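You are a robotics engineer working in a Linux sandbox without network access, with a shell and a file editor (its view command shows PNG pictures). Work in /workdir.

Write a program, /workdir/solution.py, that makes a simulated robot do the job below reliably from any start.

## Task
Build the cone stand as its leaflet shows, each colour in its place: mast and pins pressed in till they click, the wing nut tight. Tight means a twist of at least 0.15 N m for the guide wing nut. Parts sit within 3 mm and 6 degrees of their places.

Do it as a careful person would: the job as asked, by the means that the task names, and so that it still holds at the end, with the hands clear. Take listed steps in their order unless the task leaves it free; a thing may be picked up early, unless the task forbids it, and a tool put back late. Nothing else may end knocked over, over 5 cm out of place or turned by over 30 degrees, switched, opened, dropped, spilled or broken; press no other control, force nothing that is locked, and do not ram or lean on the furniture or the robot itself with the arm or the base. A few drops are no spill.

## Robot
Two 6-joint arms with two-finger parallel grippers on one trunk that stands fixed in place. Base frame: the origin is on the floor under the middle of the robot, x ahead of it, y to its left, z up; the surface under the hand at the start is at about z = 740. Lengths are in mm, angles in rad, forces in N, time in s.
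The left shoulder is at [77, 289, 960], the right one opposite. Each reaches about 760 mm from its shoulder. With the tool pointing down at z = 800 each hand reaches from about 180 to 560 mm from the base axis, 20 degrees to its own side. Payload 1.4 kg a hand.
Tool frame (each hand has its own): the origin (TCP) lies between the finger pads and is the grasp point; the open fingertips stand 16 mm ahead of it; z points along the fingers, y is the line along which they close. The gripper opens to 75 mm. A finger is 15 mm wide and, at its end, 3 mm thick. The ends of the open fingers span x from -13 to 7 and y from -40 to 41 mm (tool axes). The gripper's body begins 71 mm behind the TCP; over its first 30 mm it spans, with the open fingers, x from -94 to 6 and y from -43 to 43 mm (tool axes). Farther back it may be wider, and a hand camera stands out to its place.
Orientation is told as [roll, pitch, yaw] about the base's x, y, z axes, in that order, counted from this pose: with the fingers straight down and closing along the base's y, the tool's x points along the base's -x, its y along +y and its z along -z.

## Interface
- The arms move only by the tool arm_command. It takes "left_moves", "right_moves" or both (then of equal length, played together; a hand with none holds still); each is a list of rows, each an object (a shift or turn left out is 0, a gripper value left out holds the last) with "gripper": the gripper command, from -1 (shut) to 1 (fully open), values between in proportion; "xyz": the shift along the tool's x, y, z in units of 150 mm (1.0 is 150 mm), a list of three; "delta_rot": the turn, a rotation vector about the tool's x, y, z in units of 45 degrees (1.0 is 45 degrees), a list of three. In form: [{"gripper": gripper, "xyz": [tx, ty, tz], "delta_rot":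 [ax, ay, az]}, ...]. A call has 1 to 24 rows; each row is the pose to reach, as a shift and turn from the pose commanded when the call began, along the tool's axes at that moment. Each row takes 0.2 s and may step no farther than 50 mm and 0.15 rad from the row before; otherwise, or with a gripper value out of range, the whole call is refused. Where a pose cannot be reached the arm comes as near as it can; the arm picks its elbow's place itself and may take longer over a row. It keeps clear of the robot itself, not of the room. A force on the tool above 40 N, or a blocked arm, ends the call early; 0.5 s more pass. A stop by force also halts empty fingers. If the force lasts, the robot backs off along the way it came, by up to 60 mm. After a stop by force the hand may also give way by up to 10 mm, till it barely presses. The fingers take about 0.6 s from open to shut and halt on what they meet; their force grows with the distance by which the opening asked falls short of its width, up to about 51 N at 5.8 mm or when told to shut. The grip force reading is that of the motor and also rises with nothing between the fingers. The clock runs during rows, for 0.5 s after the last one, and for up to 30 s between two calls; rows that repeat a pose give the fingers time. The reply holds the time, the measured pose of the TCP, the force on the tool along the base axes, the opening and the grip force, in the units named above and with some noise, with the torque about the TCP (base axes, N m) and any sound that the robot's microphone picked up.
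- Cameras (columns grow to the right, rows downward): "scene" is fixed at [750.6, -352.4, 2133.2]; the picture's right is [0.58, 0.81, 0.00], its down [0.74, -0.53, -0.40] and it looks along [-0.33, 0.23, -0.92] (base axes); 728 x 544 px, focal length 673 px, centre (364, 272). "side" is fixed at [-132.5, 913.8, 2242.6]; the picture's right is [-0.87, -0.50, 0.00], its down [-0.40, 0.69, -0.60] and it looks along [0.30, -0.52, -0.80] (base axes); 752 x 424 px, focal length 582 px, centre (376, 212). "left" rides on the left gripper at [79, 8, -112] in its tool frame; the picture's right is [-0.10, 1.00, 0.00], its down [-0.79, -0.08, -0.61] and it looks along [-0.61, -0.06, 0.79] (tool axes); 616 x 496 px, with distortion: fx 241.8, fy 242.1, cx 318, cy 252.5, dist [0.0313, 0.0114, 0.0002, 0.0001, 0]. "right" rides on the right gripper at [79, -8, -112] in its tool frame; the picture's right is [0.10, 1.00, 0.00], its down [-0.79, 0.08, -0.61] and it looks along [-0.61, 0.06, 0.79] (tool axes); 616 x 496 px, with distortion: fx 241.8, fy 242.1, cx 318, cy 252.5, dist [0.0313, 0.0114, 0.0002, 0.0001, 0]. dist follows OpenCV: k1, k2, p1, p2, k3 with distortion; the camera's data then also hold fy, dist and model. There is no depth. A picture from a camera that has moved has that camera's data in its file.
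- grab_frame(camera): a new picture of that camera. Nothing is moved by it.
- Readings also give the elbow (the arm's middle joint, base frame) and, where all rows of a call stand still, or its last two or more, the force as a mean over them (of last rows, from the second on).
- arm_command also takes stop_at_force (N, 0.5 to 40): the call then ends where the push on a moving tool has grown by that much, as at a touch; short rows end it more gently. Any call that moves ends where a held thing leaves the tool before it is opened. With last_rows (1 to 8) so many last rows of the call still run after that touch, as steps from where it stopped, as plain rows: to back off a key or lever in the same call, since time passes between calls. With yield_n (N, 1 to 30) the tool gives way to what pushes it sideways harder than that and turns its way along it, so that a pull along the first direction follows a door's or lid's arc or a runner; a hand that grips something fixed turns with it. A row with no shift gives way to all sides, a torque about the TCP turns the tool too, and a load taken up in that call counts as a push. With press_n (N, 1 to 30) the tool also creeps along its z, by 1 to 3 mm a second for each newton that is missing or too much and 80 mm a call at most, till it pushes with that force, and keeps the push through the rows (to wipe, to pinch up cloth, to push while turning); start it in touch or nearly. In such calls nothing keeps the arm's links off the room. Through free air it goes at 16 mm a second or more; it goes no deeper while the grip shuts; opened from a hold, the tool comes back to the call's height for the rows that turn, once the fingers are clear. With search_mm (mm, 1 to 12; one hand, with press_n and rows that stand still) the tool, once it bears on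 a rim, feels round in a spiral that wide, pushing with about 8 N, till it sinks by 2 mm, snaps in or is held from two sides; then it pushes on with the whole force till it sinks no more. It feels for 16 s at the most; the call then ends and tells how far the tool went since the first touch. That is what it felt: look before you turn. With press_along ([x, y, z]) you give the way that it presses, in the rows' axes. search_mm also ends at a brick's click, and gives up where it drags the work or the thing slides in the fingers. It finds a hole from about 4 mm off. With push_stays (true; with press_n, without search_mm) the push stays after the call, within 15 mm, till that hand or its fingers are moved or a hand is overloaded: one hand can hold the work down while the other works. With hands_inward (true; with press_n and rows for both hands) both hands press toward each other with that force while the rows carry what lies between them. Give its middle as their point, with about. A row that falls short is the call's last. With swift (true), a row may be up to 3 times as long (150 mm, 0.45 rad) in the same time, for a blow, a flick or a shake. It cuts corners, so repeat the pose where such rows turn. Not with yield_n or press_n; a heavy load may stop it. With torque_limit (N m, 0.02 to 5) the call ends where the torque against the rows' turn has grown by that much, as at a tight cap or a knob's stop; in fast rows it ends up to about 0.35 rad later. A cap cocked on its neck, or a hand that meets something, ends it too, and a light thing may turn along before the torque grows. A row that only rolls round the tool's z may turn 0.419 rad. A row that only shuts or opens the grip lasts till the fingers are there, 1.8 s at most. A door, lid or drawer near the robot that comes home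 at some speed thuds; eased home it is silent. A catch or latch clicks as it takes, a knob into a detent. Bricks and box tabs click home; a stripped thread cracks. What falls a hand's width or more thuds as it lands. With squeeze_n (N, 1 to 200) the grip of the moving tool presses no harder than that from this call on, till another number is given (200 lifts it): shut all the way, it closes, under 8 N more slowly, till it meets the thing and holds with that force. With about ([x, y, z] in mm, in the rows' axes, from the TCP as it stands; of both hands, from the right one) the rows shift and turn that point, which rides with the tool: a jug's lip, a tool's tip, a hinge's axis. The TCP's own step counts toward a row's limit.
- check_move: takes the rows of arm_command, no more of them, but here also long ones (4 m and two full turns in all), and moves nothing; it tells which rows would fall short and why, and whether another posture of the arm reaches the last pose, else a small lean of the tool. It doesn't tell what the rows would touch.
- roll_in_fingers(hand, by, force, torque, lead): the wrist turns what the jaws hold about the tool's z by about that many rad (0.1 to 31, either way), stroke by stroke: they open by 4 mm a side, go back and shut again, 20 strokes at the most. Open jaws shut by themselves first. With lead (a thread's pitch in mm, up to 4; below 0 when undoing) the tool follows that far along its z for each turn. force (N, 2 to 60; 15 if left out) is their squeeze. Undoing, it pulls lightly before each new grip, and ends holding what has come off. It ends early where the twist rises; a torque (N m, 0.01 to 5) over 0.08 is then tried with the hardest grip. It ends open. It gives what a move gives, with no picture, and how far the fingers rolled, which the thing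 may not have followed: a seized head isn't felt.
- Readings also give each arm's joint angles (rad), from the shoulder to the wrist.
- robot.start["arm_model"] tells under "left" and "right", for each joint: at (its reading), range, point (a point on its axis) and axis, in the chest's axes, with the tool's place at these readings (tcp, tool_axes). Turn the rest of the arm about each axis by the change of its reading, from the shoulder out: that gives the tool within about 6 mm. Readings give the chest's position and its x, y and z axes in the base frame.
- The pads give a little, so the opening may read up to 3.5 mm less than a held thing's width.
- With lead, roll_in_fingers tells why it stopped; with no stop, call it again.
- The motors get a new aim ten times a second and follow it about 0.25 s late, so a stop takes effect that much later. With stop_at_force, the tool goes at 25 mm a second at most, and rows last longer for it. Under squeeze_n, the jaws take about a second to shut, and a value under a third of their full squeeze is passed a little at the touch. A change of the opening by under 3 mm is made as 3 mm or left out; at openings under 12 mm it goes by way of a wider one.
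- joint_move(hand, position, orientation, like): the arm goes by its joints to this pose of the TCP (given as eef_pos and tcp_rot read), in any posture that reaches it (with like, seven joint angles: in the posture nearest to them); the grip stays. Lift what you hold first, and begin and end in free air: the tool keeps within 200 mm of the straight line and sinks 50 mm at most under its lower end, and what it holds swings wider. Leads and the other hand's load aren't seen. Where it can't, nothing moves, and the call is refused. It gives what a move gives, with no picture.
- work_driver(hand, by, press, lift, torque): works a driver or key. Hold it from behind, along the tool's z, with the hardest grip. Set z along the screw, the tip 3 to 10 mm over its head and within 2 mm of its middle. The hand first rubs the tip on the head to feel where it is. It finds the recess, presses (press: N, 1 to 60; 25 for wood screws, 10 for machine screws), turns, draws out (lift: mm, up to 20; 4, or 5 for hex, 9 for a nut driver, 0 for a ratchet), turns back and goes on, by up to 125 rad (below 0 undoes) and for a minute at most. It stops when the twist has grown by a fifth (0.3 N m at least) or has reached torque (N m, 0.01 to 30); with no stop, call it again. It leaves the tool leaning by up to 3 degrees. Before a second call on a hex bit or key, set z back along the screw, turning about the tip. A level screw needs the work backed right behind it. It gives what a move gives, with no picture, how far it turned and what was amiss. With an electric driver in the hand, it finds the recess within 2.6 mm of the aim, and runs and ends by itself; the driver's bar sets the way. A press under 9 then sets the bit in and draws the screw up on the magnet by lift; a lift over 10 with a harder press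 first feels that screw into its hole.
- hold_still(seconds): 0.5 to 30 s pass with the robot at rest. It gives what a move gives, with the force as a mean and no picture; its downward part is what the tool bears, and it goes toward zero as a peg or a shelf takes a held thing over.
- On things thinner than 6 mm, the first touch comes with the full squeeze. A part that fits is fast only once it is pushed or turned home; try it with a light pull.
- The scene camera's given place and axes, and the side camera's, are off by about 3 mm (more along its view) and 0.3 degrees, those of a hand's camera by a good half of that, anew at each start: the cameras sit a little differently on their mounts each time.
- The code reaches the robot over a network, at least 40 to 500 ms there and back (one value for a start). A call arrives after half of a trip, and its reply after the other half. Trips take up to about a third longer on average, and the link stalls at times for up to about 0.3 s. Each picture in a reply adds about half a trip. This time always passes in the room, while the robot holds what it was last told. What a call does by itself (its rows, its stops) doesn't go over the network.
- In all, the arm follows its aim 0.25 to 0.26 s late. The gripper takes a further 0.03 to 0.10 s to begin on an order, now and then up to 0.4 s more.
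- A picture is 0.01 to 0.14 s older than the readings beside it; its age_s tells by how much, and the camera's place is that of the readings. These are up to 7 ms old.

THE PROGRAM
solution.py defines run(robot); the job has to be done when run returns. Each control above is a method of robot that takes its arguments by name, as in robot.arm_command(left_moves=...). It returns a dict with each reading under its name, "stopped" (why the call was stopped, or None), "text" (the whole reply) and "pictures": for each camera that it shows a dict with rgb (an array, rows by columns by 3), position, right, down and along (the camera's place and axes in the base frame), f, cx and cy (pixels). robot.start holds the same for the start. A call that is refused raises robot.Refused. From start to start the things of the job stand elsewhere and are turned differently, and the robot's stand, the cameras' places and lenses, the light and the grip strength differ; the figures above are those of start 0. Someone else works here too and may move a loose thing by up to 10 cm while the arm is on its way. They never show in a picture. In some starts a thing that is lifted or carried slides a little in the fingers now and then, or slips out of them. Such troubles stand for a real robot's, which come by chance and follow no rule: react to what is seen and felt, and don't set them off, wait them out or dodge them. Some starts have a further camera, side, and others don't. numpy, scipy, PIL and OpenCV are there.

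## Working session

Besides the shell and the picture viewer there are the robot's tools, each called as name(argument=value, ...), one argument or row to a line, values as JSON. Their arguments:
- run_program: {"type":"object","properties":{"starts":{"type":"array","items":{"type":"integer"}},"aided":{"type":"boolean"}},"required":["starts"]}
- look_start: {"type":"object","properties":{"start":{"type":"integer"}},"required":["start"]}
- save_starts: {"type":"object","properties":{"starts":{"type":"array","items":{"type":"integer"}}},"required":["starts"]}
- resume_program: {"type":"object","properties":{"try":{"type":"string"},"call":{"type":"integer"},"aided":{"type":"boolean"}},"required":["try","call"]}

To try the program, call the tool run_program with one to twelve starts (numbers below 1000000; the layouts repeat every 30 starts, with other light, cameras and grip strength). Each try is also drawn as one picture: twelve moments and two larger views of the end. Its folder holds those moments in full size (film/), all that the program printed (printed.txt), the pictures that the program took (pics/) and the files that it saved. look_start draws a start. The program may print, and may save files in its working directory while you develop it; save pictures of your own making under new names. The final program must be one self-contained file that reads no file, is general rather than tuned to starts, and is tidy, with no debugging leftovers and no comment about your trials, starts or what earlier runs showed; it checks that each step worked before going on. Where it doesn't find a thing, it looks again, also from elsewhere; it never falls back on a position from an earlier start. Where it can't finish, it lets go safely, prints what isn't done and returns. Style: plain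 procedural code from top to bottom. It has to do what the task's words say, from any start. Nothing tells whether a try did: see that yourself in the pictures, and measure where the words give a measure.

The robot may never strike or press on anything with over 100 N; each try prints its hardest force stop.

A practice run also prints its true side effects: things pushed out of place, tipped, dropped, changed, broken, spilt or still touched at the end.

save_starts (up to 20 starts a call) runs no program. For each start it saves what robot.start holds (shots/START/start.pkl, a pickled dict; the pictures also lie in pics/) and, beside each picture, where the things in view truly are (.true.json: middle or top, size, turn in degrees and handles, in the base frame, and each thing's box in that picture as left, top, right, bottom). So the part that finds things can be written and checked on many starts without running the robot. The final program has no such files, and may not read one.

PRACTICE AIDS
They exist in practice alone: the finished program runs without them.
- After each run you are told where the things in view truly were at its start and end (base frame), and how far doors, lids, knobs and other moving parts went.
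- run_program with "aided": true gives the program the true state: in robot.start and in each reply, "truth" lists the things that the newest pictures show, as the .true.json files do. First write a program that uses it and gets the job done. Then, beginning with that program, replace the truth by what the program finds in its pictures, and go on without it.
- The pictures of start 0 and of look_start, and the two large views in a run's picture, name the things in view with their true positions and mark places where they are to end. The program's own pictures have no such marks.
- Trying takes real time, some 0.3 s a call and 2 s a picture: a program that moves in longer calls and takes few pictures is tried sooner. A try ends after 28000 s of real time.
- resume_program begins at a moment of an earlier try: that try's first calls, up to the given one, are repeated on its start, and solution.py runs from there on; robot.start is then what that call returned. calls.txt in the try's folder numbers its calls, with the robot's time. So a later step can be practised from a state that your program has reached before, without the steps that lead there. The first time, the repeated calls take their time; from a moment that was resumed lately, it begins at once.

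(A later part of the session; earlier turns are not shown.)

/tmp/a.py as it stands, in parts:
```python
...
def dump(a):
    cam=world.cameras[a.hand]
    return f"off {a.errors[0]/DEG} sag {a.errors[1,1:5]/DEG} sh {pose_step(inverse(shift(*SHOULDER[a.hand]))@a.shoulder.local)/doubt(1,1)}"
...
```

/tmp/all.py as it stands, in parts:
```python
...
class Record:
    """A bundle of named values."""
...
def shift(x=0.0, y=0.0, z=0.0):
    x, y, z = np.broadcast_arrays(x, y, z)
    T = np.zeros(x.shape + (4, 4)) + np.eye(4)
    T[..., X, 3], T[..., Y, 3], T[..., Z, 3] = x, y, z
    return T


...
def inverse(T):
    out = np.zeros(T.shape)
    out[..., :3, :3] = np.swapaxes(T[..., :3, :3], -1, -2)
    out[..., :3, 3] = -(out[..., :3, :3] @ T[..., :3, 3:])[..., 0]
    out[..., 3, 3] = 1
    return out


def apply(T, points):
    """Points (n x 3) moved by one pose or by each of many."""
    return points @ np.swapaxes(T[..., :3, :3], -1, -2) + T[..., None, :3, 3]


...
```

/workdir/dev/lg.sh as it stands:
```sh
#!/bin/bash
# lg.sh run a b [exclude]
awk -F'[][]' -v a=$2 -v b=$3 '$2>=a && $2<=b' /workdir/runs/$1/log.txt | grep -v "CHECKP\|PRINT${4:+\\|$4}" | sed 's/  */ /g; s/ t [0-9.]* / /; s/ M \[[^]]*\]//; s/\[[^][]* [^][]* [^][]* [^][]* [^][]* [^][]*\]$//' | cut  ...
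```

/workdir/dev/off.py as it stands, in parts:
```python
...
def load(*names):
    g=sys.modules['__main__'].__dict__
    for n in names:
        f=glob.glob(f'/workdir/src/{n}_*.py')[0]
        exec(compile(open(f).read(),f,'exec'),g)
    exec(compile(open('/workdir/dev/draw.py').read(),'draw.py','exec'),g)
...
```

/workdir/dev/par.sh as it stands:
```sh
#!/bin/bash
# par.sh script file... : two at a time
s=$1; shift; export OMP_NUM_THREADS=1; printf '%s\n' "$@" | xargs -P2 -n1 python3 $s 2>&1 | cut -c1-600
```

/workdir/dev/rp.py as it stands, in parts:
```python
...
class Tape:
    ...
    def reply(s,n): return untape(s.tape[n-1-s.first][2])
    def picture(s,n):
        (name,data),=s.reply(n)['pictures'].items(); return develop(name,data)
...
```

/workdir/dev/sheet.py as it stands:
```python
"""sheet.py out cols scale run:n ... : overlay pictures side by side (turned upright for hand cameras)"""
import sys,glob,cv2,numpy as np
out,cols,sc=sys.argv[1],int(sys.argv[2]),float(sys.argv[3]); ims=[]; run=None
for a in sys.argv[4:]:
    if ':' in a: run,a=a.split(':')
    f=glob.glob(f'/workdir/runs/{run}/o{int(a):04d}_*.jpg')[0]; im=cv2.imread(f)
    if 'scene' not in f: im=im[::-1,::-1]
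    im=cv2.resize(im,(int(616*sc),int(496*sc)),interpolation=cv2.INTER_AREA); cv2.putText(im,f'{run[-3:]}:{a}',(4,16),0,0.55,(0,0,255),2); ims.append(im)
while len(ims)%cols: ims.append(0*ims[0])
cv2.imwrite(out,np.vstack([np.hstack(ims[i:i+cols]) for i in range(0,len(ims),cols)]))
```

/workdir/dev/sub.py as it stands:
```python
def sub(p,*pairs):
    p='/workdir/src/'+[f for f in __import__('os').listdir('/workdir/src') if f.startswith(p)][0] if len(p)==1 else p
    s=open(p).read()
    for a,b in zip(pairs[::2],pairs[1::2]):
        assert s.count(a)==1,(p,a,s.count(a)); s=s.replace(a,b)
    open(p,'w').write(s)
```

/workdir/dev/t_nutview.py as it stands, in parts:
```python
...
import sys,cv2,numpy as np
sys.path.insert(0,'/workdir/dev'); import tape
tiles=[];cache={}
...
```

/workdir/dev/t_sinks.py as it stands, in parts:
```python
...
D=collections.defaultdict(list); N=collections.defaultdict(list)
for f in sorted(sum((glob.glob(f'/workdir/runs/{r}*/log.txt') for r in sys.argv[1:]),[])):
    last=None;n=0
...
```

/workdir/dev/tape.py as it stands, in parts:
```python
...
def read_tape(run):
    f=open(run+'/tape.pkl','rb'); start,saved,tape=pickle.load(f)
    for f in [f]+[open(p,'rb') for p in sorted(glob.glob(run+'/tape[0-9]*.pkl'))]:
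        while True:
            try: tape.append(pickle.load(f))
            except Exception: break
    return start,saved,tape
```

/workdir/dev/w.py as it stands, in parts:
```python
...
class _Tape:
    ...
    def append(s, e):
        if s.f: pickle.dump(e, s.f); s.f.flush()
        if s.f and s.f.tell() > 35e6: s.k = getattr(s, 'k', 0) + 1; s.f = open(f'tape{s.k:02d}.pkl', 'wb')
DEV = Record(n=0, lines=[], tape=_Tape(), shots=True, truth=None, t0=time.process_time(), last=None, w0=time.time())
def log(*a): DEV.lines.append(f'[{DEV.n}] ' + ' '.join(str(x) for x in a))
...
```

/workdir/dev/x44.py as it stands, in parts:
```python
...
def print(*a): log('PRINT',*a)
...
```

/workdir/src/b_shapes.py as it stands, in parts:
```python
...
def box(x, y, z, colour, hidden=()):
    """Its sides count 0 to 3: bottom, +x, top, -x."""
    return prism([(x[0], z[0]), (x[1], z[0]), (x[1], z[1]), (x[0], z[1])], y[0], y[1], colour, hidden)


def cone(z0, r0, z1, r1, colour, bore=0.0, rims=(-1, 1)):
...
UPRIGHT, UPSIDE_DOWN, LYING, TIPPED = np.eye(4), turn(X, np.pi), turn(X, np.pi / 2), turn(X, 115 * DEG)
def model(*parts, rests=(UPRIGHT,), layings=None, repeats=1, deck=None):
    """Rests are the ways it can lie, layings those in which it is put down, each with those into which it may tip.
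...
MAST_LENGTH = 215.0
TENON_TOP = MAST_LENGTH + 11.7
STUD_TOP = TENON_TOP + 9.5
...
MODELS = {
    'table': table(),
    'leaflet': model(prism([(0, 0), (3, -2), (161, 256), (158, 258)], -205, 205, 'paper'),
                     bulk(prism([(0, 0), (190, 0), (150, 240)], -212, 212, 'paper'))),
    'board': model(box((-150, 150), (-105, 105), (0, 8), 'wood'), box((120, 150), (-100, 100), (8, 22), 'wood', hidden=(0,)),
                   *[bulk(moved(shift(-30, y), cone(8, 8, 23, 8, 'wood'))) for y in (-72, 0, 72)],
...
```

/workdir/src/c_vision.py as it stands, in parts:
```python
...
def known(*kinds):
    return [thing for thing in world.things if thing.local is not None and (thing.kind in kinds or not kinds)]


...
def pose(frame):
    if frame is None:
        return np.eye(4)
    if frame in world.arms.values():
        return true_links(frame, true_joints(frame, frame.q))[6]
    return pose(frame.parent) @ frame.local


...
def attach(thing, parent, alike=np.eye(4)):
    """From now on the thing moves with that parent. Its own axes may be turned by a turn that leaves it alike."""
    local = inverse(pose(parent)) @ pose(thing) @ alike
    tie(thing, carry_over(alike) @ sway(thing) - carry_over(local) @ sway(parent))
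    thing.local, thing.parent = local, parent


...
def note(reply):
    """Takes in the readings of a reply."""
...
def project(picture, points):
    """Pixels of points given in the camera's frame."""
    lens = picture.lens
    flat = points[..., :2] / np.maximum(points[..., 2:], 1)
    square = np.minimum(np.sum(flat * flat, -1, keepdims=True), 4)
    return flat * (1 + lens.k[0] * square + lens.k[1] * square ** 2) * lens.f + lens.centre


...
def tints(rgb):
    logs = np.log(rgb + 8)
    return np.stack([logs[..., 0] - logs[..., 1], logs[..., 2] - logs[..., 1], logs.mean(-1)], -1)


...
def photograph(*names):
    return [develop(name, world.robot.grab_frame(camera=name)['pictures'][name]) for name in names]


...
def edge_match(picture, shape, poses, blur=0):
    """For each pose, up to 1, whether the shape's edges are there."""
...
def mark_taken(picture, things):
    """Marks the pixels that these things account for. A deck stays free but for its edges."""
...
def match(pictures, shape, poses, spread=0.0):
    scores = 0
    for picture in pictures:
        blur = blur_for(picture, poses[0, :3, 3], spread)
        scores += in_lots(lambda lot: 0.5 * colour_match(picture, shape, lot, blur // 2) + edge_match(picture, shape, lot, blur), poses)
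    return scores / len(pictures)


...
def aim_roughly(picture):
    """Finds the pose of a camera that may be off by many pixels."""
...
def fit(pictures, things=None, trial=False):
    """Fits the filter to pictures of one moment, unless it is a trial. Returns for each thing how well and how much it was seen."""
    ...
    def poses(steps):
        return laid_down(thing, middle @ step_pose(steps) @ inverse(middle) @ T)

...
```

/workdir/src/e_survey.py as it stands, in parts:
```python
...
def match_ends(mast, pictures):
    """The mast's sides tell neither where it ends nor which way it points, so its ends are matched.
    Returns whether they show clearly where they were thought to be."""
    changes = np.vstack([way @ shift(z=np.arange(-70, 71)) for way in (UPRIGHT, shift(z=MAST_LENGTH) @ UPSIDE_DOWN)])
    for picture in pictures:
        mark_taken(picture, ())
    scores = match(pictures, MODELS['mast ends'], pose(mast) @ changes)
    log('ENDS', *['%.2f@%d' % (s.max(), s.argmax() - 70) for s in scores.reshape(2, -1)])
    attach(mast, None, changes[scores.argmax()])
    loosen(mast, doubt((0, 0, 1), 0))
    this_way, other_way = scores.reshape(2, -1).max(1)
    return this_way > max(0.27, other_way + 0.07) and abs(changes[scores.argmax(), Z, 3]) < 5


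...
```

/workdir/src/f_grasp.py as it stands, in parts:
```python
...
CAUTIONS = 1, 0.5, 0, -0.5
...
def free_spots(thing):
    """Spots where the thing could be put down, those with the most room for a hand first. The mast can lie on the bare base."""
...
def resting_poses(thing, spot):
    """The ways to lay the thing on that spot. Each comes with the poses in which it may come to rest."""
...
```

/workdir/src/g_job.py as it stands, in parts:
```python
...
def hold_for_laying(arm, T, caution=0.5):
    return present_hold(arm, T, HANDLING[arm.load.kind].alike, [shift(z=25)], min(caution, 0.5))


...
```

run_program(
  starts=[131,145,149,147,124,134],
)

```text
start 131: the program ran to its end; ended at 341 s after 142 calls; force stops 0; side effects: cs nut is still touched; picture: runs/048_start131/film.png
truly, at the start (base frame, mm): stand base middle [426.0, 81.0, 762.0], turned -90.0 degrees; cone dish middle [235.0, 289.0, 748.0], turned 118.0 degrees; felt pad middle [315.0, -113.0, 760.0], turned 180.0 degrees; cone holder middle [239.0, -241.0, 773.0], turned -17.0 degrees; topstitch cone middle [352.0, 449.0, 798.0], turned -1.0 degrees; cone dish middle [353.0, 349.0, 748.0], turned -177.0 degrees; felt pad middle [315.0, -185.0, 760.0], turned 180.0 degrees; cone holder middle [593.0, -233.0, 765.0], turned 154.0 degrees; topstitch cone middle [497.0, 460.0, 798.0], turned 94.0 degrees; cone dish middle [470.0, 338.0, 748.0], turned -175.0 degrees; felt pad middle [315.0, -257.0, 760.0], turned 180.0 degrees; cone holder middle [561.0, -156.0, 765.0], turned 25.0 degrees; topstitch cone middle [222.0, 461.0, 798.0], turned -59.0 degrees; mast collar middle [211.0, -139.0, 755.0], turned -67.0 degrees; thread guide middle [289.0, 64.0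, 758.0], turned -92.0 degrees; brass washer middle [235.0, -185.0, 758.0], turned 180.0 degrees
truly, at the end (base frame, mm): stand base middle [426.0, 81.0, 762.0], turned -90.0 degrees; cone dish middle [235.0, 289.0, 748.0], turned 118.0 degrees; felt pad middle [315.0, -113.0, 760.0], turned 180.0 degrees; cone holder middle [239.0, -241.0, 773.0], turned -17.0 degrees; topstitch cone middle [352.0, 449.0, 798.0], turned -1.0 degrees; cone dish middle [353.0, 349.0, 748.0], turned -177.0 degrees; felt pad middle [315.0, -185.0, 760.0], turned 180.0 degrees; cone holder middle [593.0, -233.0, 765.0], turned 154.0 degrees; topstitch cone middle [497.0, 460.0, 798.0], turned 94.0 degrees; cone dish middle [470.0, 338.0, 748.0], turned -175.0 degrees; felt pad middle [315.0, -257.0, 760.0], turned 180.0 degrees; cone holder middle [561.0, -156.0, 765.0], turned 25.0 degrees; topstitch cone middle [222.0, 461.0, 798.0], turned -59.0 degrees; mast collar middle [211.0, -139.0, 755.0], turned -67.0 degrees; thread guide middle [289.0, 64.0, 758.0], turned -92.0 degrees; brass washer middle [235.0, -185.0, 758.0], turned 180.0 degrees
mast [-49.2 118.   17.9] [ -90.3    0.2 -180. ]
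held [12.2 -0.  13.1] [110.6  13.1 -85.1] 34.1 34.1
the nut was missed by the fingers
held [12.2 -0.  13.1] [110.6  13.1 -85.1] 33.8 33.8

start 145: the program ran to its end; ended at 487 s after 197 calls; force stops 0; side effects: cs nut is still touched; picture: runs/048_start145/film.png
truly, at the start (base frame, mm): stand base middle [431.0, 20.0, 762.0], turned -88.0 degrees; cone dish middle [217.0, 187.0, 748.0], turned -86.0 degrees; felt pad middle [315.0, -213.0, 760.0], turned 180.0 degrees; cone holder middle [404.0, -276.0, 773.0], turned 130.0 degrees; topstitch cone middle [233.0, 291.0, 798.0], turned 80.0 degrees; cone dish middle [358.0, 236.0, 748.0], turned -164.0 degrees; felt pad middle [315.0, -285.0, 760.0], turned 180.0 degrees; cone holder middle [396.0, -424.0, 765.0], turned 107.0 degrees; topstitch cone middle [580.0, 316.0, 798.0], turned 88.0 degrees; cone dish middle [471.0, 230.0, 748.0], turned 180.0 degrees; felt pad middle [315.0, -357.0, 760.0], turned 180.0 degrees; cone holder middle [619.0, -326.0, 765.0], turned 152.0 degrees; topstitch cone middle [409.0, 354.0, 798.0], turned 83.0 degrees; mast collar middle [217.0, -412.0, 747.0], turned -108.0 degrees; thread guide middle [283.0, 19.0, 756.0], turned 92.0 degrees; brass washer middle [235.0, -285.0, 758.0], turned 180.0 degrees
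truly, at the end (base frame, mm): stand base middle [431.0, 20.0, 762.0], turned -88.0 degrees; cone dish middle [217.0, 187.0, 748.0], turned -86.0 degrees; felt pad middle [315.0, -213.0, 760.0], turned 180.0 degrees; cone holder middle [404.0, -276.0, 773.0], turned 130.0 degrees; topstitch cone middle [233.0, 291.0, 798.0], turned 80.0 degrees; cone dish middle [358.0, 236.0, 748.0], turned -164.0 degrees; felt pad middle [315.0, -285.0, 760.0], turned 180.0 degrees; cone holder middle [396.0, -424.0, 765.0], turned 107.0 degrees; topstitch cone middle [580.0, 316.0, 798.0], turned 88.0 degrees; cone dish middle [471.0, 230.0, 748.0], turned 180.0 degrees; felt pad middle [315.0, -357.0, 760.0], turned 180.0 degrees; cone holder middle [619.0, -326.0, 765.0], turned 152.0 degrees; topstitch cone middle [409.0, 354.0, 798.0], turned 83.0 degrees; mast collar middle [217.0, -412.0, 747.0], turned -108.0 degrees; thread guide middle [283.0, 19.0, 756.0], turned 92.0 degrees; brass washer middle [235.0, -285.0, 758.0], turned 180.0 degrees
the mast does not show its ends
mast [-50.1 118.4  17.9] [90.   1.9  0.1]
the nut was missed by the fingers
held [12.2  0.  13.1] [110.6 -13.1 -94.9] 34.0 34.0
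held [12.9 -0.   9. ] [ 90.   0. -90.] 34.5 34.5

start 149: the program ran to its end; ended at 157 s after 53 calls; force stops 0; side effects: cs dish1 is still touched; picture: runs/048_start149/film.png
truly, at the start (base frame, mm): stand base middle [534.0, -116.0, 762.0], turned -92.0 degrees; cone dish middle [403.0, 107.0, 748.0], turned -77.0 degrees; felt pad middle [415.0, -313.0, 760.0], turned 180.0 degrees; cone holder middle [687.0, -399.0, 765.0], turned 99.0 degrees; topstitch cone middle [461.0, 221.0, 798.0], turned 180.0 degrees; cone dish middle [758.0, 233.0, 748.0], turned -99.0 degrees; felt pad middle [415.0, -385.0, 760.0], turned 180.0 degrees; cone holder middle [315.0, -325.0, 773.0], turned 126.0 degrees; topstitch cone middle [546.0, 236.0, 798.0], turned -169.0 degrees; cone dish middle [548.0, 108.0, 748.0], turned 15.0 degrees; felt pad middle [415.0, -457.0, 760.0], turned 180.0 degrees; cone holder middle [513.0, -409.0, 773.0], turned -12.0 degrees; topstitch cone middle [332.0, 261.0, 798.0], turned 112.0 degrees; mast collar middle [545.0, -513.0, 747.0], turned -47.0 degrees; thread guide middle [382.0, -77.0, 758.0], turned -82.0 degrees; brass washer middle [335.0, -385.0, 758.0], turned 180.0 degrees
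truly, at the end (base frame, mm): stand base middle [534.0, -116.0, 762.0], turned -92.0 degrees; cone dish middle [403.0, 107.0, 748.0], turned -77.0 degrees; felt pad middle [415.0, -313.0, 760.0], turned 180.0 degrees; cone holder middle [687.0, -399.0, 765.0], turned 99.0 degrees; topstitch cone middle [461.0, 221.0, 798.0], turned 180.0 degrees; cone dish middle [502.0, -210.0, 856.0], turned -114.0 degrees; felt pad middle [415.0, -385.0, 760.0], turned 180.0 degrees; cone holder middle [315.0, -325.0, 773.0], turned 126.0 degrees; topstitch cone middle [546.0, 236.0, 798.0], turned -169.0 degrees; cone dish middle [548.0, 108.0, 748.0], turned 15.0 degrees; felt pad middle [415.0, -457.0, 760.0], turned 180.0 degrees; cone holder middle [513.0, -409.0, 773.0], turned -12.0 degrees; topstitch cone middle [332.0, 261.0, 798.0], turned 112.0 degrees; mast collar middle [545.0, -513.0, 747.0], turned -47.0 degrees; thread guide middle [382.0, -77.0, 758.0], turned -82.0 degrees; brass washer middle [335.0, -385.0, 758.0], turned 180.0 degrees
mast [-51.  117.9  18. ] [ -90.3    0.7 -179.6]
held [11.3 -0.  18.2] [180. -55. 180.] 16.8 16.8
there is no place to lay the dish down

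start 147: the program ran to its end; ended at 315 s after 135 calls; force stops 0; side effects: none; picture: runs/048_start147/film.png
truly, at the start (base frame, mm): stand base middle [439.0, -96.0, 762.0], turned -89.0 degrees; cone dish middle [227.0, 140.0, 748.0], turned 164.0 degrees; felt pad middle [315.0, -313.0, 760.0], turned 180.0 degrees; cone holder middle [220.0, -264.0, 770.0], turned 176.0 degrees; topstitch cone middle [423.0, 241.0, 798.0], turned 158.0 degrees; cone dish middle [354.0, 118.0, 748.0], turned -173.0 degrees; felt pad middle [315.0, -385.0, 760.0], turned 180.0 degrees; cone holder middle [401.0, -451.0, 773.0], turned 91.0 degrees; topstitch cone middle [607.0, 214.0, 798.0], turned 171.0 degrees; cone dish middle [471.0, 118.0, 748.0], turned -169.0 degrees; felt pad middle [315.0, -457.0, 760.0], turned 180.0 degrees; cone holder middle [428.0, -517.0, 765.0], turned -90.0 degrees; topstitch cone middle [267.0, 253.0, 798.0], turned 175.0 degrees; mast collar middle [296.0, -242.0, 747.0], turned 49.0 degrees; thread guide middle [300.0, -97.0, 753.0], turned -87.0 degrees; brass washer middle [235.0, -385.0, 758.0], turned 180.0 degrees
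truly, at the end (base frame, mm): stand base middle [439.0, -96.0, 762.0], turned -89.0 degrees; cone dish middle [227.0, 140.0, 748.0], turned 164.0 degrees; felt pad middle [315.0, -313.0, 760.0], turned 180.0 degrees; cone holder middle [220.0, -264.0, 770.0], turned 176.0 degrees; topstitch cone middle [423.0, 241.0, 798.0], turned 158.0 degrees; cone dish middle [354.0, 118.0, 748.0], turned -173.0 degrees; felt pad middle [315.0, -385.0, 760.0], turned 180.0 degrees; cone holder middle [401.0, -451.0, 773.0], turned 91.0 degrees; topstitch cone middle [607.0, 214.0, 798.0], turned 171.0 degrees; cone dish middle [471.0, 118.0, 748.0], turned -169.0 degrees; felt pad middle [315.0, -457.0, 760.0], turned 180.0 degrees; cone holder middle [428.0, -517.0, 765.0], turned -90.0 degrees; topstitch cone middle [267.0, 253.0, 798.0], turned 175.0 degrees; mast collar middle [296.0, -242.0, 747.0], turned 49.0 degrees; thread guide middle [300.0, -97.0, 753.0], turned -87.0 degrees; brass washer middle [235.0, -385.0, 758.0], turned 180.0 degrees
mast [-51.4 117.4  17.1] [89.9 -0.3  0.2]
the hand does not get to the nut
the nut was missed by the fingers
the nut was missed by the fingers

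start 124: the program ran to its end; ended at 327 s after 138 calls; force stops 0; side effects: cs nut is still touched; picture: runs/048_start124/film.png
truly, at the start (base frame, mm): stand base middle [579.0, -135.0, 762.0], turned -89.0 degrees; cone dish middle [378.0, 108.0, 748.0], turned -111.0 degrees; felt pad middle [460.0, -344.0, 760.0], turned -179.0 degrees; cone holder middle [342.0, -365.0, 773.0], turned 98.0 degrees; topstitch cone middle [526.0, 200.0, 798.0], turned -38.0 degrees; cone dish middle [518.0, 87.0, 748.0], turned -179.0 degrees; felt pad middle [461.0, -416.0, 760.0], turned -179.0 degrees; cone holder middle [528.0, -400.0, 773.0], turned 3.0 degrees; topstitch cone middle [699.0, 236.0, 798.0], turned -16.0 degrees; cone dish middle [630.0, 90.0, 748.0], turned 175.0 degrees; felt pad middle [463.0, -488.0, 760.0], turned -179.0 degrees; cone holder middle [505.0, -570.0, 765.0], turned -155.0 degrees; topstitch cone middle [337.0, 242.0, 798.0], turned -15.0 degrees; mast collar middle [391.0, -300.0, 752.0], turned 50.0 degrees; thread guide middle [430.0, -144.0, 758.0], turned -93.0 degrees; brass washer middle [381.0, -417.0, 758.0], turned -179.0 degrees
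truly, at the end (base frame, mm): stand base middle [579.0, -135.0, 762.0], turned -89.0 degrees; cone dish middle [378.0, 108.0, 748.0], turned -111.0 degrees; felt pad middle [460.0, -344.0, 760.0], turned -179.0 degrees; cone holder middle [342.0, -365.0, 773.0], turned 98.0 degrees; topstitch cone middle [526.0, 200.0, 798.0], turned -38.0 degrees; cone dish middle [518.0, 87.0, 748.0], turned -179.0 degrees; felt pad middle [461.0, -416.0, 760.0], turned -179.0 degrees; cone holder middle [528.0, -400.0, 773.0], turned 3.0 degrees; topstitch cone middle [699.0, 236.0, 798.0], turned -16.0 degrees; cone dish middle [630.0, 90.0, 748.0], turned 175.0 degrees; felt pad middle [463.0, -488.0, 760.0], turned -179.0 degrees; cone holder middle [505.0, -570.0, 765.0], turned -155.0 degrees; topstitch cone middle [337.0, 242.0, 798.0], turned -15.0 degrees; mast collar middle [391.0, -300.0, 752.0], turned 50.0 degrees; thread guide middle [430.0, -144.0, 758.0], turned -93.0 degrees; brass washer middle [381.0, -417.0, 758.0], turned -179.0 degrees
mast [-53.8 119.   17. ] [90.   0.1 -0.1]
held [12.9 -0.   9. ] [ 90.  14. -90.] 34.3 34.3
the nut was missed by the fingers
held [12.2 -0.   4.9] [ 70.   0. -90.] 34.6 34.6

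start 134: the program ran to its end; ended at 276 s after 118 calls; force stops 0; side effects: cs nut is still touched; picture: runs/048_start134/film.png
truly, at the start (base frame, mm): stand base middle [493.0, -103.0, 762.0], turned -87.0 degrees; cone dish middle [295.0, 147.0, 748.0], turned -179.0 degrees; felt pad middle [365.0, -313.0, 760.0], turned 180.0 degrees; cone holder middle [257.0, -511.0, 769.0], turned 87.0 degrees; topstitch cone middle [384.0, 247.0, 798.0], turned -78.0 degrees; cone dish middle [408.0, 119.0, 748.0], turned 165.0 degrees; felt pad middle [365.0, -385.0, 760.0], turned 180.0 degrees; cone holder middle [254.0, -228.0, 765.0], turned 96.0 degrees; topstitch cone middle [549.0, 228.0, 798.0], turned -97.0 degrees; cone dish middle [530.0, 110.0, 748.0], turned 174.0 degrees; felt pad middle [365.0, -457.0, 760.0], turned 180.0 degrees; cone holder middle [653.0, -375.0, 765.0], turned -62.0 degrees; topstitch cone middle [282.0, 243.0, 798.0], turned 176.0 degrees; mast collar middle [488.0, -427.0, 755.0], turned 131.0 degrees; thread guide middle [354.0, -141.0, 755.0], turned 89.0 degrees; brass washer middle [285.0, -385.0, 758.0], turned 180.0 degrees
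truly, at the end (base frame, mm): stand base middle [493.0, -103.0, 762.0], turned -87.0 degrees; cone dish middle [295.0, 147.0, 748.0], turned -179.0 degrees; felt pad middle [365.0, -313.0, 760.0], turned 180.0 degrees; cone holder middle [257.0, -511.0, 769.0], turned 87.0 degrees; topstitch cone middle [384.0, 247.0, 798.0], turned -78.0 degrees; cone dish middle [408.0, 119.0, 748.0], turned 165.0 degrees; felt pad middle [365.0, -385.0, 760.0], turned 180.0 degrees; cone holder middle [254.0, -228.0, 765.0], turned 96.0 degrees; topstitch cone middle [549.0, 228.0, 798.0], turned -97.0 degrees; cone dish middle [530.0, 110.0, 748.0], turned 174.0 degrees; felt pad middle [365.0, -457.0, 760.0], turned 180.0 degrees; cone holder middle [653.0, -375.0, 765.0], turned -62.0 degrees; topstitch cone middle [282.0, 243.0, 798.0], turned 176.0 degrees; mast collar middle [488.0, -427.0, 755.0], turned 131.0 degrees; thread guide middle [354.0, -141.0, 755.0], turned 89.0 degrees; brass washer middle [285.0, -385.0, 758.0], turned 180.0 degrees
mast [-51.  117.4  17.6] [90.1 -0.5  0.5]
the nut was missed by the fingers
the nut was missed by the fingers
held [12.9  0.   9. ] [ 90. -14. -90.] 34.5 34.5
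```

```bash
cd /workdir; grep -h ENDS runs/048_start1{31,45}/log.txt | tr '\n' ';'; for r in 131 145 147 124 134; do echo; echo == $r; cat runs/048_start$r/log.txt | grep "PLAN\|TROUBLE\|STOP\|squeeze_n': 30\|ANEW\|\] off .*\] \[" | sed 's/ t [0-9.]* .* w / w /; s/{.*}//; s/  */ /g' | cut -c1-88 | head -24; done
```

```text
[24] ENDS 0.31@-52 0.56@-20;[29] ENDS 0.45@0 0.29@-70;[25] ENDS 0.39@0 0.34@49;[29] ENDS 0.38@1 0.32@-19;[38] ENDS 0.26@28 0.21@-28;[45] ENDS 0.44@-9 0.46@8;[70] ENDS 0.47@0 0.33@0;
== 131
[48] PLAN nut ('right', 85, '6.0', '[ 210.7 -350.4 758.9] [178.7 -26. 157.9]')
[53] off [-0.3 0.3 -1.5] [ 0.1 -0. -0.3]
[54] r 1 w 8.1 36.2
[56] STOP [ 390.4 -158. 755.1] [ 90. 0. 150.]
[69] PLAN nut ('right', 66, '1.9', '[ 397.2 -146. 765.1] [-179.2 -21.3 -122.6]')
[75] off [-0.4 -0.7 1.2] [-0.1 -0.2 0.1]
[76] r 1 w 34.1 25.9
[101] PLAN nut ('right', 69, '10.4', '[299.6 234.4 760.9] [168.1 -18.2 147.2]')
[110] off [-0.6 0.1 1.1] [0. 0.2 0.1]
[111] r 1 w 10.8 28.1
[115] TROUBLE the nut was missed by the fingers
[125] PLAN nut ('left', 66, '1.8', '[304.6 251.1 757. ] [178.9 -20.6 160.1]')
[131] off [-0. 0. 0.8] [ 0. 0. -0.]
[132] l 1 w 34.1 27.3

== 145
[45] TROUBLE the mast does not show its ends
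[105] PLAN nut ('right', 57, '11.0', '[ 323.3 -420.8 761.8] [-165.3 -11.8 20.4]')
[111] off [-0.5 -0.5 1.1] [0.1 0.1 0.1]
[112] r 1 w 22.2 29.4
[116] TROUBLE the nut was missed by the fingers
[123] PLAN nut ('right', 89, '4.3', '[ 327.3 -403.1 759.2] [175.8 33.1 109.4]')
[129] off [-0.6 0.4 -0.4] [ 0.1 -0.1 -0.2]
[130] r 1 w 8.2 30.2
[132] STOP [ 265.8 -135. 747.1] [90. 0. 90.]
[145] PLAN nut ('right', 56, '1.9', '[ 281.1 -137. 756.9] [-179. -21.2 -177.9]')
[151] off [ 0.4 -0.5 1. ] [ 0. 0.3 -0. ]
[152] r 1 w 34.0 29.9
[176] PLAN nut ('right', 18, '4.8', '[ 280.5 -145.6 759.4] [173. -24.7 115.8]')
[184] off [-0.5 -0.6 1.8] [ 0.1 0. -0.2]
[185] r 1 w 34.5 29.1

== 147
[43] PLAN nut ('right', 73, '17.6', '[ 638.4 -396. 761.1] [ 162.8 47.3 -153.3]')
[54] TROUBLE the hand does not get to the nut
[55] PLAN nut ('right', 50, '4.0', '[ 636.8 -395.1 756.4] [-178.9 49.6 -137.7]')
[62] off [ 0.4 -1.7 1.7] [ 0.3 -0.2 -0.1]
[63] r 1 w 34.6 30.4
[65] STOP [ 597. -484.6 747.1] [ 90. 0. 120.]
[77] PLAN nut ('right', 62, '22.6', '[ 608.5 -474. 762. ] [-167.2 11. -142.1]')
[84] off [-2.4 -1.9 0.9] [ 0.5 -0.3 -0.2]
[85] r 1 w 10.0 27.6
[88] TROUBLE the nut was missed by the fingers
[96] PLAN nut ('right', 82, '5.5', '[ 607.6 -486.3 760.5] [-179. 31.5 120. ]')
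[104] off [-0.8 0.9 0.7] [-0.1 -0.2 0.1]
[105] r 1 w 8.2 37.6
[107] STOP [264.6 98. 747.1] [ 90. 0. -30.]
[124] PLAN nut ('left', 59, '11.7', '[257.3 81.2 763.1] [-167.4 -16.5 66.4]')
[130] off [ 0.2 -1. 2.6] [0.4 0.3 0.2]
[131] l 1 w 22.8 29.4
[135] TROUBLE the nut was missed by the fingers

== 124
[35] PLAN nut ('right', 4, '2.4', '[ 542.1 -339.6 764.9] [ 179.3 39.3 -127.6]')
[42] off [-0.7 -2.2 1.2] [ 0.5 -0.3 -0.3]
[43] r 1 w 34.8 27.1
[45] STOP [399.6 38. 747.1] [ 90. 0. -30.]
[60] PLAN nut ('left', 68, '2.3', '[395.7 25. 758.1] [-177.1 -0.2 61.2]')
[68] off [-0.4 -0.2 2.1] [ 0.1 -0. 0.1]
[69] l 1 w 34.3 30.2
[95] PLAN nut ('left', 70, '9.0', '[393.4 20.2 761. ] [168.8 -8.8 86.8]')
[102] off [ 0.4 -0. 1.6] [-0. -0. -0.2]
[103] l 1 w 22.6 27.3
[107] TROUBLE the nut was missed by the fingers
[117] PLAN nut ('left', 20, '2.2', '[403.2 19.9 757.2] [-178.9 -6. 98.4]')
[124] off [-0.9 0.4 2.4] [0. 0.1 0. ]
[125] l 1 w 34.6 26.5

== 134
[35] PLAN nut ('right', 67, '17.6', '[ 233. -392.4 764.3] [160.7 -9.9 172.8]')
[42] off [-0.1 -0.5 1.1] [ 0.1 -0. 0.1]
[43] r 1 w 5.5 22.4
[46] TROUBLE the nut was missed by the fingers
[54] PLAN nut ('right', 68, '10.9', '[ 231.6 -393.4 761.7] [166.6 -26.4 155.2]')
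[61] off [ 0.2 -0.1 1.6] [-0.1 0.2 -0. ]
[62] r 1 w 10.5 28.7
[65] TROUBLE the nut was missed by the fingers
[73] PLAN nut ('right', 89, '4.4', '[ 221.8 -373.2 760.4] [-179.6 2.9 -102.5]')
[78] off [-0.7 -0.8 -1.4] [ 0.3 0.1 -0.2]
[79] r 1 w 8.0 42.3
[81] STOP [325.8 90. 747.1] [90. 0. 90.]
[98] PLAN nut ('left', 58, '2.2', '[340.9 89. 758.2] [ 176.9 -3.3 -179.1]')
[105] off [ 0.1 -0.3 2.2] [-0. 0. -0.2]
[106] l 1 w 34.5 27.0
```

```bash
cd /workdir; cat > /tmp/e3.py <<'E'
import sys; sys.path.insert(0,'/workdir/dev')
from sub import sub
sub('f','''    gaps = np.where((room > 0.01 + 0.03 * caution) & (slopes < 0.55), 40.0, -10.0)
''','''    over_a_wing = (thing.kind == 'nut' and caution >= 0) & (lifts > 1) & (slopes * openings > 6.5)
    gaps = np.where((room > 0.01 + 0.03 * caution) & (slopes < 0.55) & ~over_a_wing, 40.0, -10.0)
''')
sub('g','''    for spot in free_spots(arm.load):
        for T, *_ in resting_poses(arm.load, spot):
            hold = hold_for_laying(arm, T)
            if hold:
''','''    places = [poses[0] for spot in free_spots(arm.load) for poses in resting_poses(arm.load, spot)]
    for caution in CAUTIONS[1:]:
        for T in places:
            hold = hold_for_laying(arm, T, caution)
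            if hold:
''',"def hold_for_laying(arm, T, caution=0.5):","def hold_for_laying(arm, T, caution):")
E
python3 /tmp/e3.py; sed -n '/^def halo/,/^$/p; /^def mast_parts/,/^$/p; /^def model/,/^$/p; /^def piece/,/^$/p' src/b_shapes.py
cat > dev/t_ends0.py <<'E'
import sys; sys.path.insert(0,'/workdir/dev'); import rp
import glob
run='/workdir/runs/'+sys.argv[1]
L=open(run+'/log.txt').read().split('\n'); num=lambda l:int(l[1:l.index(']')])
c=[num(l) for l in L if 'CHECKPOINT survey' in l]
stop=min([num(l) for l in L if l.startswith('[') and ('PLAN' in l or 'TROUBLE' in l)]+[999]); E=[num(l) for l in L if ' ENDS ' in l and num(l)<=stop]
if c and E:
    t=ck(run+'/ck_%04d.bin'%c[0]); DEV.shots=False; m,=known('mast'); r,=known('rack')
    rel=inverse(pose(r))@pose(m)
    if rel[1,2]>0: attach(m,None,shift(z=MAST_LENGTH)@UPSIDE_DOWN); rel=inverse(pose(r))@pose(m)
    attach(m,None,shift(z=rel[1,3]-118))
    if abs(rel[0,3]+52)<8:
        out_=[];cur=[]
        for n in range(c[0]+1,E[-1]+1):
            if t.tape[n-1][0]!='grab_frame': note(t.reply(n)); continue
            p=t.picture(n)
            if p.name=='scene': cur=[]; continue
            aim_roughly(p); fit([p])
            cur.append(dict(n=n,name=p.name,rgb=p.rgb.astype(np.float16),depth=p.depth,pose=p.pose,lens=p.lens.__dict__))
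            if n in E: out_.append((cur[-2:],pose(m))); cur=[]
        os.makedirs('/tmp/ends',exist_ok=True); pickle.dump(out_,open('/tmp/ends/'+sys.argv[1]+'.pkl','wb'))
E
R=$(ls runs/0{39,45,46,47,48}*/tape.pkl | sed 's/runs\///; s/\/tape.pkl//'); time dev/par.sh dev/t_ends0.py $R 2>&1 | tail -5; ls /tmp/ends | wc -l
```

```text
def piece(edges=(), solids=(), cones=(), paint=()):
    """Paint is a list of (colour, points on the surface with their normals)."""
    return Record(edges=list(edges), solids=list(solids), cones=list(cones), paint=list(paint))

def model(*parts, rests=(UPRIGHT,), layings=None, repeats=1, deck=None):
    """Rests are the ways it can lie, layings those in which it is put down, each with those into which it may tip.
    It looks the same so many times in a turn (0: always). Things may lie on its deck."""
    solids = [solid for part in parts for solid in part.solids]
    corners = np.vstack([c for _, c in solids])
    paint = {}
    for colour, spots in (entry for part in parts for entry in part.paint):
        buried = np.any([(spots[:, :3] @ p[:, :3].T - p[:, 3] + spots[:, 3:] @ p[:, :3].T * 0.3).max(1) < 0 for p, _ in solids], 0)
        paint[colour] = np.vstack([paint.get(colour, np.zeros((0, 6))), spots[~buried]])
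    edges = np.vstack([np.zeros((0, 12))] + [e for part in parts for e in part.edges])
    cones = np.array([c for part in parts for c in part.cones]).reshape(-1, 4)
    skin = [corners, edges[::3, :3]]
    skin += [(r0 + u * (r1 - r0)) * round_about(8) + (0, 0, z0 + u * (z1 - z0))
             for z0, r0, z1, r1 in cones for u in np.arange(8, z1 - z0, 8) / (z1 - z0)]
    skin = np.vstack(skin)
    skin = skin[np.sort(np.unique(np.round(skin / 5), axis=0, return_index=True)[1])]
    middle = (corners.min(0) + corners.max(0)) / 2
    return Record(edges=edges, cones=cones, paint=paint, solids=solids, skin=skin, middle=middle,
                  planes=np.vstack([p for p, _ in solids]), firsts=np.cumsum([0] + [len(p) for p, _ in solids[:-1]]),
                  radius=np.linalg.norm(corners - middle, axis=1).max(), rests=rests, repeats=repeats, deck=deck,
                  layings=layings or [rests[:1]])

def mast_parts(*shafts):
    """Each shaft is a stretch of the wooden part, with its hidden sides."""
    return (*[box((-4.95, 4.95), (-4.95, 4.95), z, 'cream', hidden) for z, hidden in shafts],
            box((-3.4, 3.4), (-3.4, 3.4), (MAST_LENGTH, TENON_TOP), 'steel', hidden=(0,)),
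            cone(TENON_TOP, 2.4, STUD_TOP, 2.4, 'steel', rims=(1,)), bands('cream', (2, 5, MAST_LENGTH - 5, MAST_LENGTH - 2)),
            bands('not cream', (-5, -2, MAST_LENGTH + 2, MAST_LENGTH + 5)))

def halo(half_x, half_y, z):
    """Spots round a metal part that are not of it, so that the edge of something larger is not taken for it."""
    ring = round_about(16) * (half_x, half_y, 0) + (0, 0, z)
    return piece(paint=[('not steel', np.vstack([np.c_[ring, 0 * ring + (0, 0, facing)] for facing in (1, -1)]))])

                                     ~~~~^^^^^^^^^^^^
  File "/workdir/src/c_vision.py", line 162, in note
    arm.squeezes = arm.squeezes[-1], reply[hand + '_finger_force']
                   ^^^^^^^^^^^^
AttributeError: 'Record' object has no attribute 'squeezes'
21
real	0m14.620s
user	0m23.489s
sys	0m4.205s
```

```bash
cd /workdir; sed -i "s/DEV.shots=False; m,=known('mast')/DEV.shots=False; [a.__dict__.setdefault('squeezes',(0,0)) for a in world.arms.values()]; m,=known('mast')/" dev/t_ends0.py; R=$(ls runs/039*/tape.pkl | sed 's/runs\///; s/\/tape.pkl//'); dev/par.sh dev/t_ends0.py $R 2>&1 | tail -3; sed -n '/^def bands/,/^$/p' src/b_shapes.py
cat > dev/t_ends1.py <<'E'
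import sys; sys.path.insert(0,'/workdir/dev'); import rp
import glob
def cases():
    for f in sorted(glob.glob('/tmp/ends/*.pkl')):
        if 'start94' in f or 'start103' in f: continue
        for ps,T in pickle.load(open(f,'rb')):
            P=[]
            for d in ps:
                p=Record(**d); p.lens=Record(**d['lens']); p.rgb=p.rgb.astype(np.float32); p.maps={}; p.tints=tints(cv2.GaussianBlur(p.rgb,(0,0),0.6)); mark_taken(p,()); P.append(p)
            yield os.path.basename(f)[1:-4].replace('start','')+':%d'%P[-1].n,P,T
if len(sys.argv)>1 and sys.argv[1]=='show':
    tiles=[]
    for name,P,T in cases():
        row=[]
        for z in (0,222):
            e=apply(T,np.array([[0,0,z]])); p=min(P,key=lambda p:np.linalg.norm(p.pose[:3,3]-e[0]))
            px=project(p,apply(inverse(p.pose),e))[0]
            row.append(cv2.getRectSubPix(p.rgb.clip(0,255).astype(np.uint8),(100,70),tuple(map(float,np.clip(px,0,490)if 0 else px)))[::-1,::-1,::-1])
        c=np.hstack(row+[np.zeros((70,4,3),np.uint8)]).copy(); cv2.putText(c,name,(2,10),0,.35,(0,255,255)); tiles.append(c)
    tiles+=[0*tiles[0]]*(-len(tiles)%7)
    cv2.imwrite('/tmp/s.png',np.vstack([np.hstack(tiles[i:i+7]) for i in range(0,len(tiles),7)]))
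E
python3 dev/t_ends1.py show
```

```text
def bands(colour, heights):
    """Spots of paint round the mast, which tell where it ends."""
    return piece(paint=[(colour, np.vstack([np.c_[5 * round_about(4) + (0, 0, z), round_about(4)] for z in heights]))])
```

View /tmp/s.png

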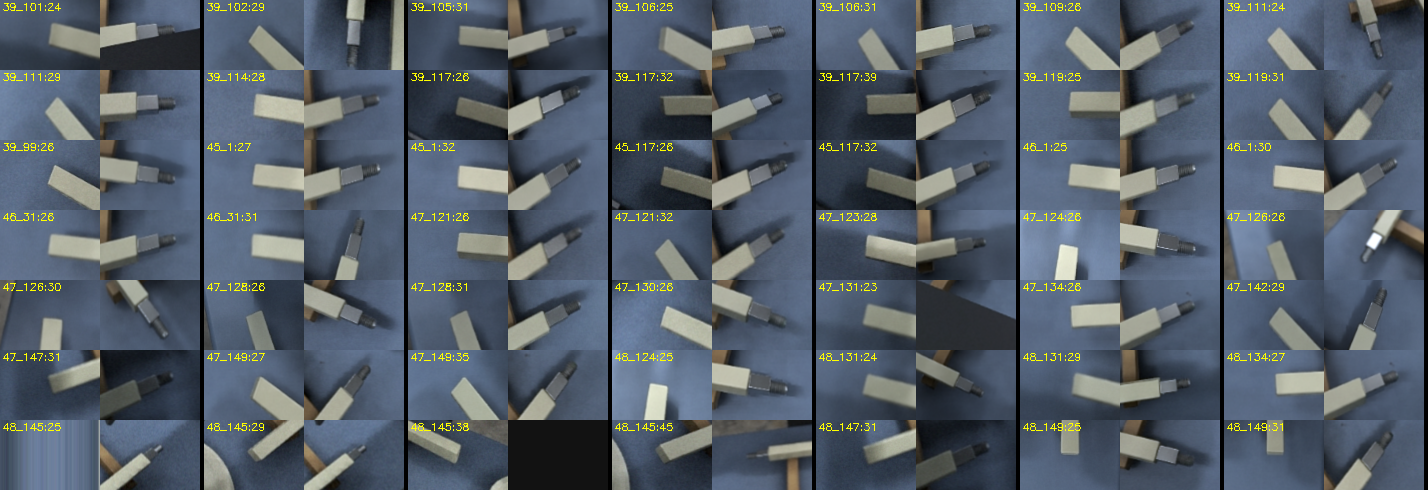

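```bash
cd /workdir; cat > /tmp/a6.py <<'E'
import sys; sys.argv=sys.argv[:1]; exec(open('/workdir/dev/t_ends1.py').read())
tip=model(box((-3.4, 3.4), (-3.4, 3.4), (MAST_LENGTH, TENON_TOP), 'steel', hidden=(0,)),cone(TENON_TOP, 2.4, STUD_TOP, 2.4, 'steel', rims=(1,)))
FL=shift(z=MAST_LENGTH)@UPSIDE_DOWN
for name,P,T in cases():
    ch=np.vstack([way@shift(z=np.arange(-70,71)) for way in (UPRIGHT,FL)])
    s=match(P,MODELS['mast ends'],T@ch).reshape(2,-1)
    e=np.max([edge_match(p,tip,T@ch) for p in P],0).reshape(2,-1)
    i=s[0].argmax(); j=s[1].argmax()
    k=(s[0]+s[1][::-1]).argmax()
    print(name,'%.2f@%d %.2f@%d'%(s[0,i],i-70,s[1,j],70-j),'| @%d %.2f'%(k-70,s[0,k]+s[1,140-k]),'tip %.2f %.2f'%(e[0,k],e[1,140-k]))
E
OMP_NUM_THREADS=1 python3 /tmp/a6.py | paste - - | column -t -s$'\t'
```

```text
bash: column: command not found
```

```bash
cd /workdir; OMP_NUM_THREADS=1 python3 /tmp/a6.py | sed 's/0\././g'
```

```text
39_101:24 .26@-1 .12@0 | @0 .38 tip .04 .00
39_102:29 .51@0 .32@0 | @0 .83 tip .55 .00
39_105:31 .40@-1 .21@1 | @1 .58 tip .30 .00
39_106:25 .35@0 .14@53 | @0 .48 tip .27 .00
39_106:31 .33@1 .18@-1 | @0 .50 tip .37 .00
39_109:26 .40@0 .22@0 | @0 .62 tip .41 .02
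39_111:24 .36@-1 .29@1 | @1 .63 tip .15 .01
39_111:29 .35@-1 .18@-1 | @-1 .53 tip .35 .00
39_114:28 .50@0 .24@0 | @0 .74 tip .42 .00
39_117:26 .28@-56 .18@-37 | @-55 .45 tip .13 .00
39_117:32 .33@0 .24@-67 | @0 .46 tip .31 .00
39_117:39 .40@0 .24@1 | @0 .64 tip .43 .03
39_119:25 .42@-1 .22@-1 | @-1 .64 tip .30 .00
39_119:31 .32@0 .15@0 | @0 .47 tip .28 .00
39_99:26 .45@0 .23@0 | @0 .68 tip .50 .01
45_1:27 .44@0 .33@-55 | @0 .68 tip .45 .00
45_1:32 .38@0 .21@0 | @0 .59 tip .41 .00
45_117:26 .41@0 .20@0 | @0 .61 tip .46 .00
45_117:32 .29@0 .15@-49 | @1 .44 tip .27 .00
46_1:25 .48@0 .32@-58 | @0 .74 tip .51 .00
46_1:30 .39@0 .20@0 | @0 .59 tip .33 .00
46_31:26 .44@0 .30@-55 | @0 .67 tip .50 .00
46_31:31 .35@-1 .15@-1 | @-1 .50 tip .21 .00
47_121:26 .44@0 .22@0 | @0 .66 tip .54 .00
47_121:32 .37@0 .18@0 | @0 .55 tip .46 .00
47_123:28 .43@0 .29@70 | @0 .64 tip .34 .02
47_124:26 .35@0 .22@1 | @0 .56 tip .24 .07
47_126:26 .33@-1 .30@0 | @0 .62 tip .22 .00
47_126:30 .33@-1 .28@0 | @0 .59 tip .27 .00
47_128:26 .36@0 .20@0 | @0 .56 tip .20 .11
47_128:31 .37@0 .20@0 | @0 .57 tip .41 .02
47_130:26 .43@1 .30@42 | @1 .65 tip .25 .01
47_131:23 .16@0 .16@-70 | @0 .25 tip .00 .05
47_134:26 .33@0 .13@0 | @0 .46 tip .47 .00
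47_142:29 .31@0 .14@0 | @0 .45 tip .33 .00
47_147:31 .60@0 .26@0 | @0 .86 tip .33 .00
47_149:27 .34@0 .15@0 | @0 .49 tip .29 .00
47_149:35 .34@0 .15@0 | @0 .49 tip .47 .00
48_124:25 .33@-1 .22@0 | @0 .54 tip .27 .07
48_131:24 .56@0 .34@-70 | @0 .88 tip .26 -.01
48_131:29 .35@0 .28@69 | @0 .51 tip .32 .00
48_134:27 .42@1 .18@1 | @1 .60 tip .35 .00
48_145:25 .61@0 .35@66 | @0 .91 tip .15 .02
48_145:29 .61@0 .38@0 | @0 .99 tip .27 .00
48_145:38 .47@0 .35@0 | @0 .82 tip .00 .06
48_145:45 .65@0 .41@0 | @0 1.06 tip .06 .00
48_147:31 .61@0 .31@0 | @0 .92 tip .35 .00
48_149:25 .65@0 .39@0 | @0 1.05 tip .33 .00
48_149:31 .44@0 .26@1 | @1 .70 tip .28 .00
```

```bash
cd /workdir; W=110 dev/lg.sh 048_start145 5 29 '\] [lr] [0-9]' | grep "mast\|ENDS"; python3 dev/sheet.py /tmp/s.png 3 0.7 048_start145:20 $(ls runs/048_start145/o002[1-9]* | head -4 | sed 's/.*o00\(..\).*/048_start145:\1/')
```

```text
[5] fit scene mast:0.69/177
[8] fit left mast:0.42/70
[25] ENDS 0.39@0 0.34@49
[27] fit left mast:0.49/136 dish:0.33/53
[29] ENDS 0.38@1 0.32@-19
```

View /tmp/s.png

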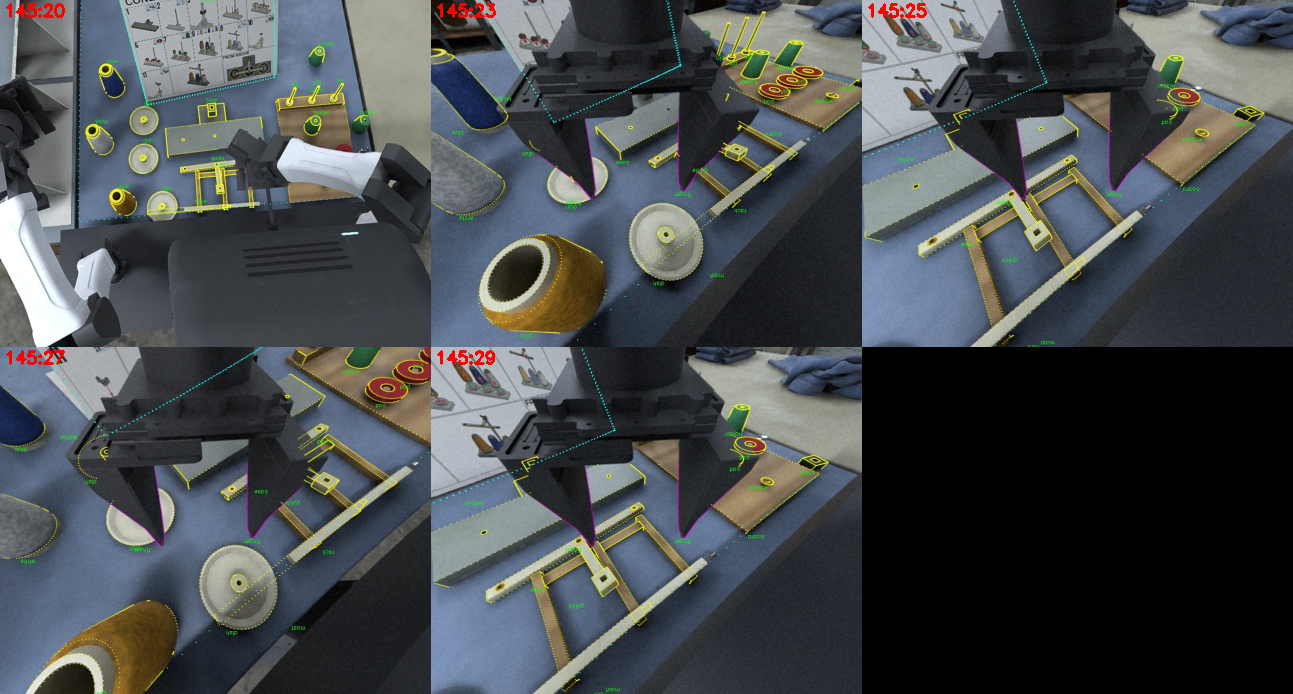

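```bash
cd /workdir; cat > /tmp/a6.py <<'E'
import sys; sys.argv=sys.argv[:1]; exec(open('/workdir/dev/t_ends1.py').read())
tip=model(box((-3.4, 3.4), (-3.4, 3.4), (MAST_LENGTH, TENON_TOP), 'steel', hidden=(0,)),cone(TENON_TOP, 2.4, STUD_TOP, 2.4, 'steel', rims=(1,)))
FL=shift(z=MAST_LENGTH)@UPSIDE_DOWN
for name,P,T in cases():
    ch=np.vstack([way@shift(z=np.arange(-160,161)) for way in (UPRIGHT,FL)])
    s0=match(P,MODELS['mast ends'],T@ch).reshape(2,-1)
    e=np.max([edge_match(p,tip,T@ch) for p in P],0).reshape(2,-1)
    s=s0+.5*e
    a=s[0,157:164].max(); s[0,152:169]=0
    print(name[3:],'%.2f %.2f'%(a,s.max()),'*'*int(a<s.max()+.1),end=' | ')
E
OMP_NUM_THREADS=1 python3 /tmp/a6.py | sed 's/0\././g'
```

```text
101:24 .28 .46 * | 102:29 .79 .37  | 105:31 .60 .39  | 106:25 .49 .29  | 106:31 .52 .28  | 109:26 .61 .23  | 111:24 .41 .63 * | 111:29 .58 .29  | 114:28 .70 .35  | 117:26 .22 .35 * | 117:32 .49 .43 * | 117:39 .62 .31  | 119:25 .59 .42  | 119:31 .46 .26  | 99:26 .70 .40  | 1:27 .66 .45  | 1:32 .59 .23  | 117:26 .64 .32  | 117:32 .46 .40 * | 1:25 .74 .43  | 1:30 .55 .22  | 31:26 .69 .43  | 31:31 .49 .27  | 121:26 .71 .31  | 121:32 .60 .21  | 123:28 .60 .50  | 124:26 .47 .33  | 126:26 .43 .37 * | 126:30 .47 .32  | 128:26 .48 .41 * | 128:31 .58 .21  | 130:26 .56 .42  | 131:23 .16 .24 * | 134:26 .57 .36  | 142:29 .48 .16  | 147:31 .77 .34  | 149:27 .48 .28  | 149:35 .58 .18  | 124:25 .46 .30  | 131:24 .69 .51  | 131:29 .51 .53 * | 134:27 .59 .37  | 145:25 .69 .59 * | 145:29 .74 .56  | 145:38 .48 .38 * | 145:45 .68 .54  | 147:31 .79 .36  | 149:25 .82 .43  | 149:31 .69 .36  | 
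```

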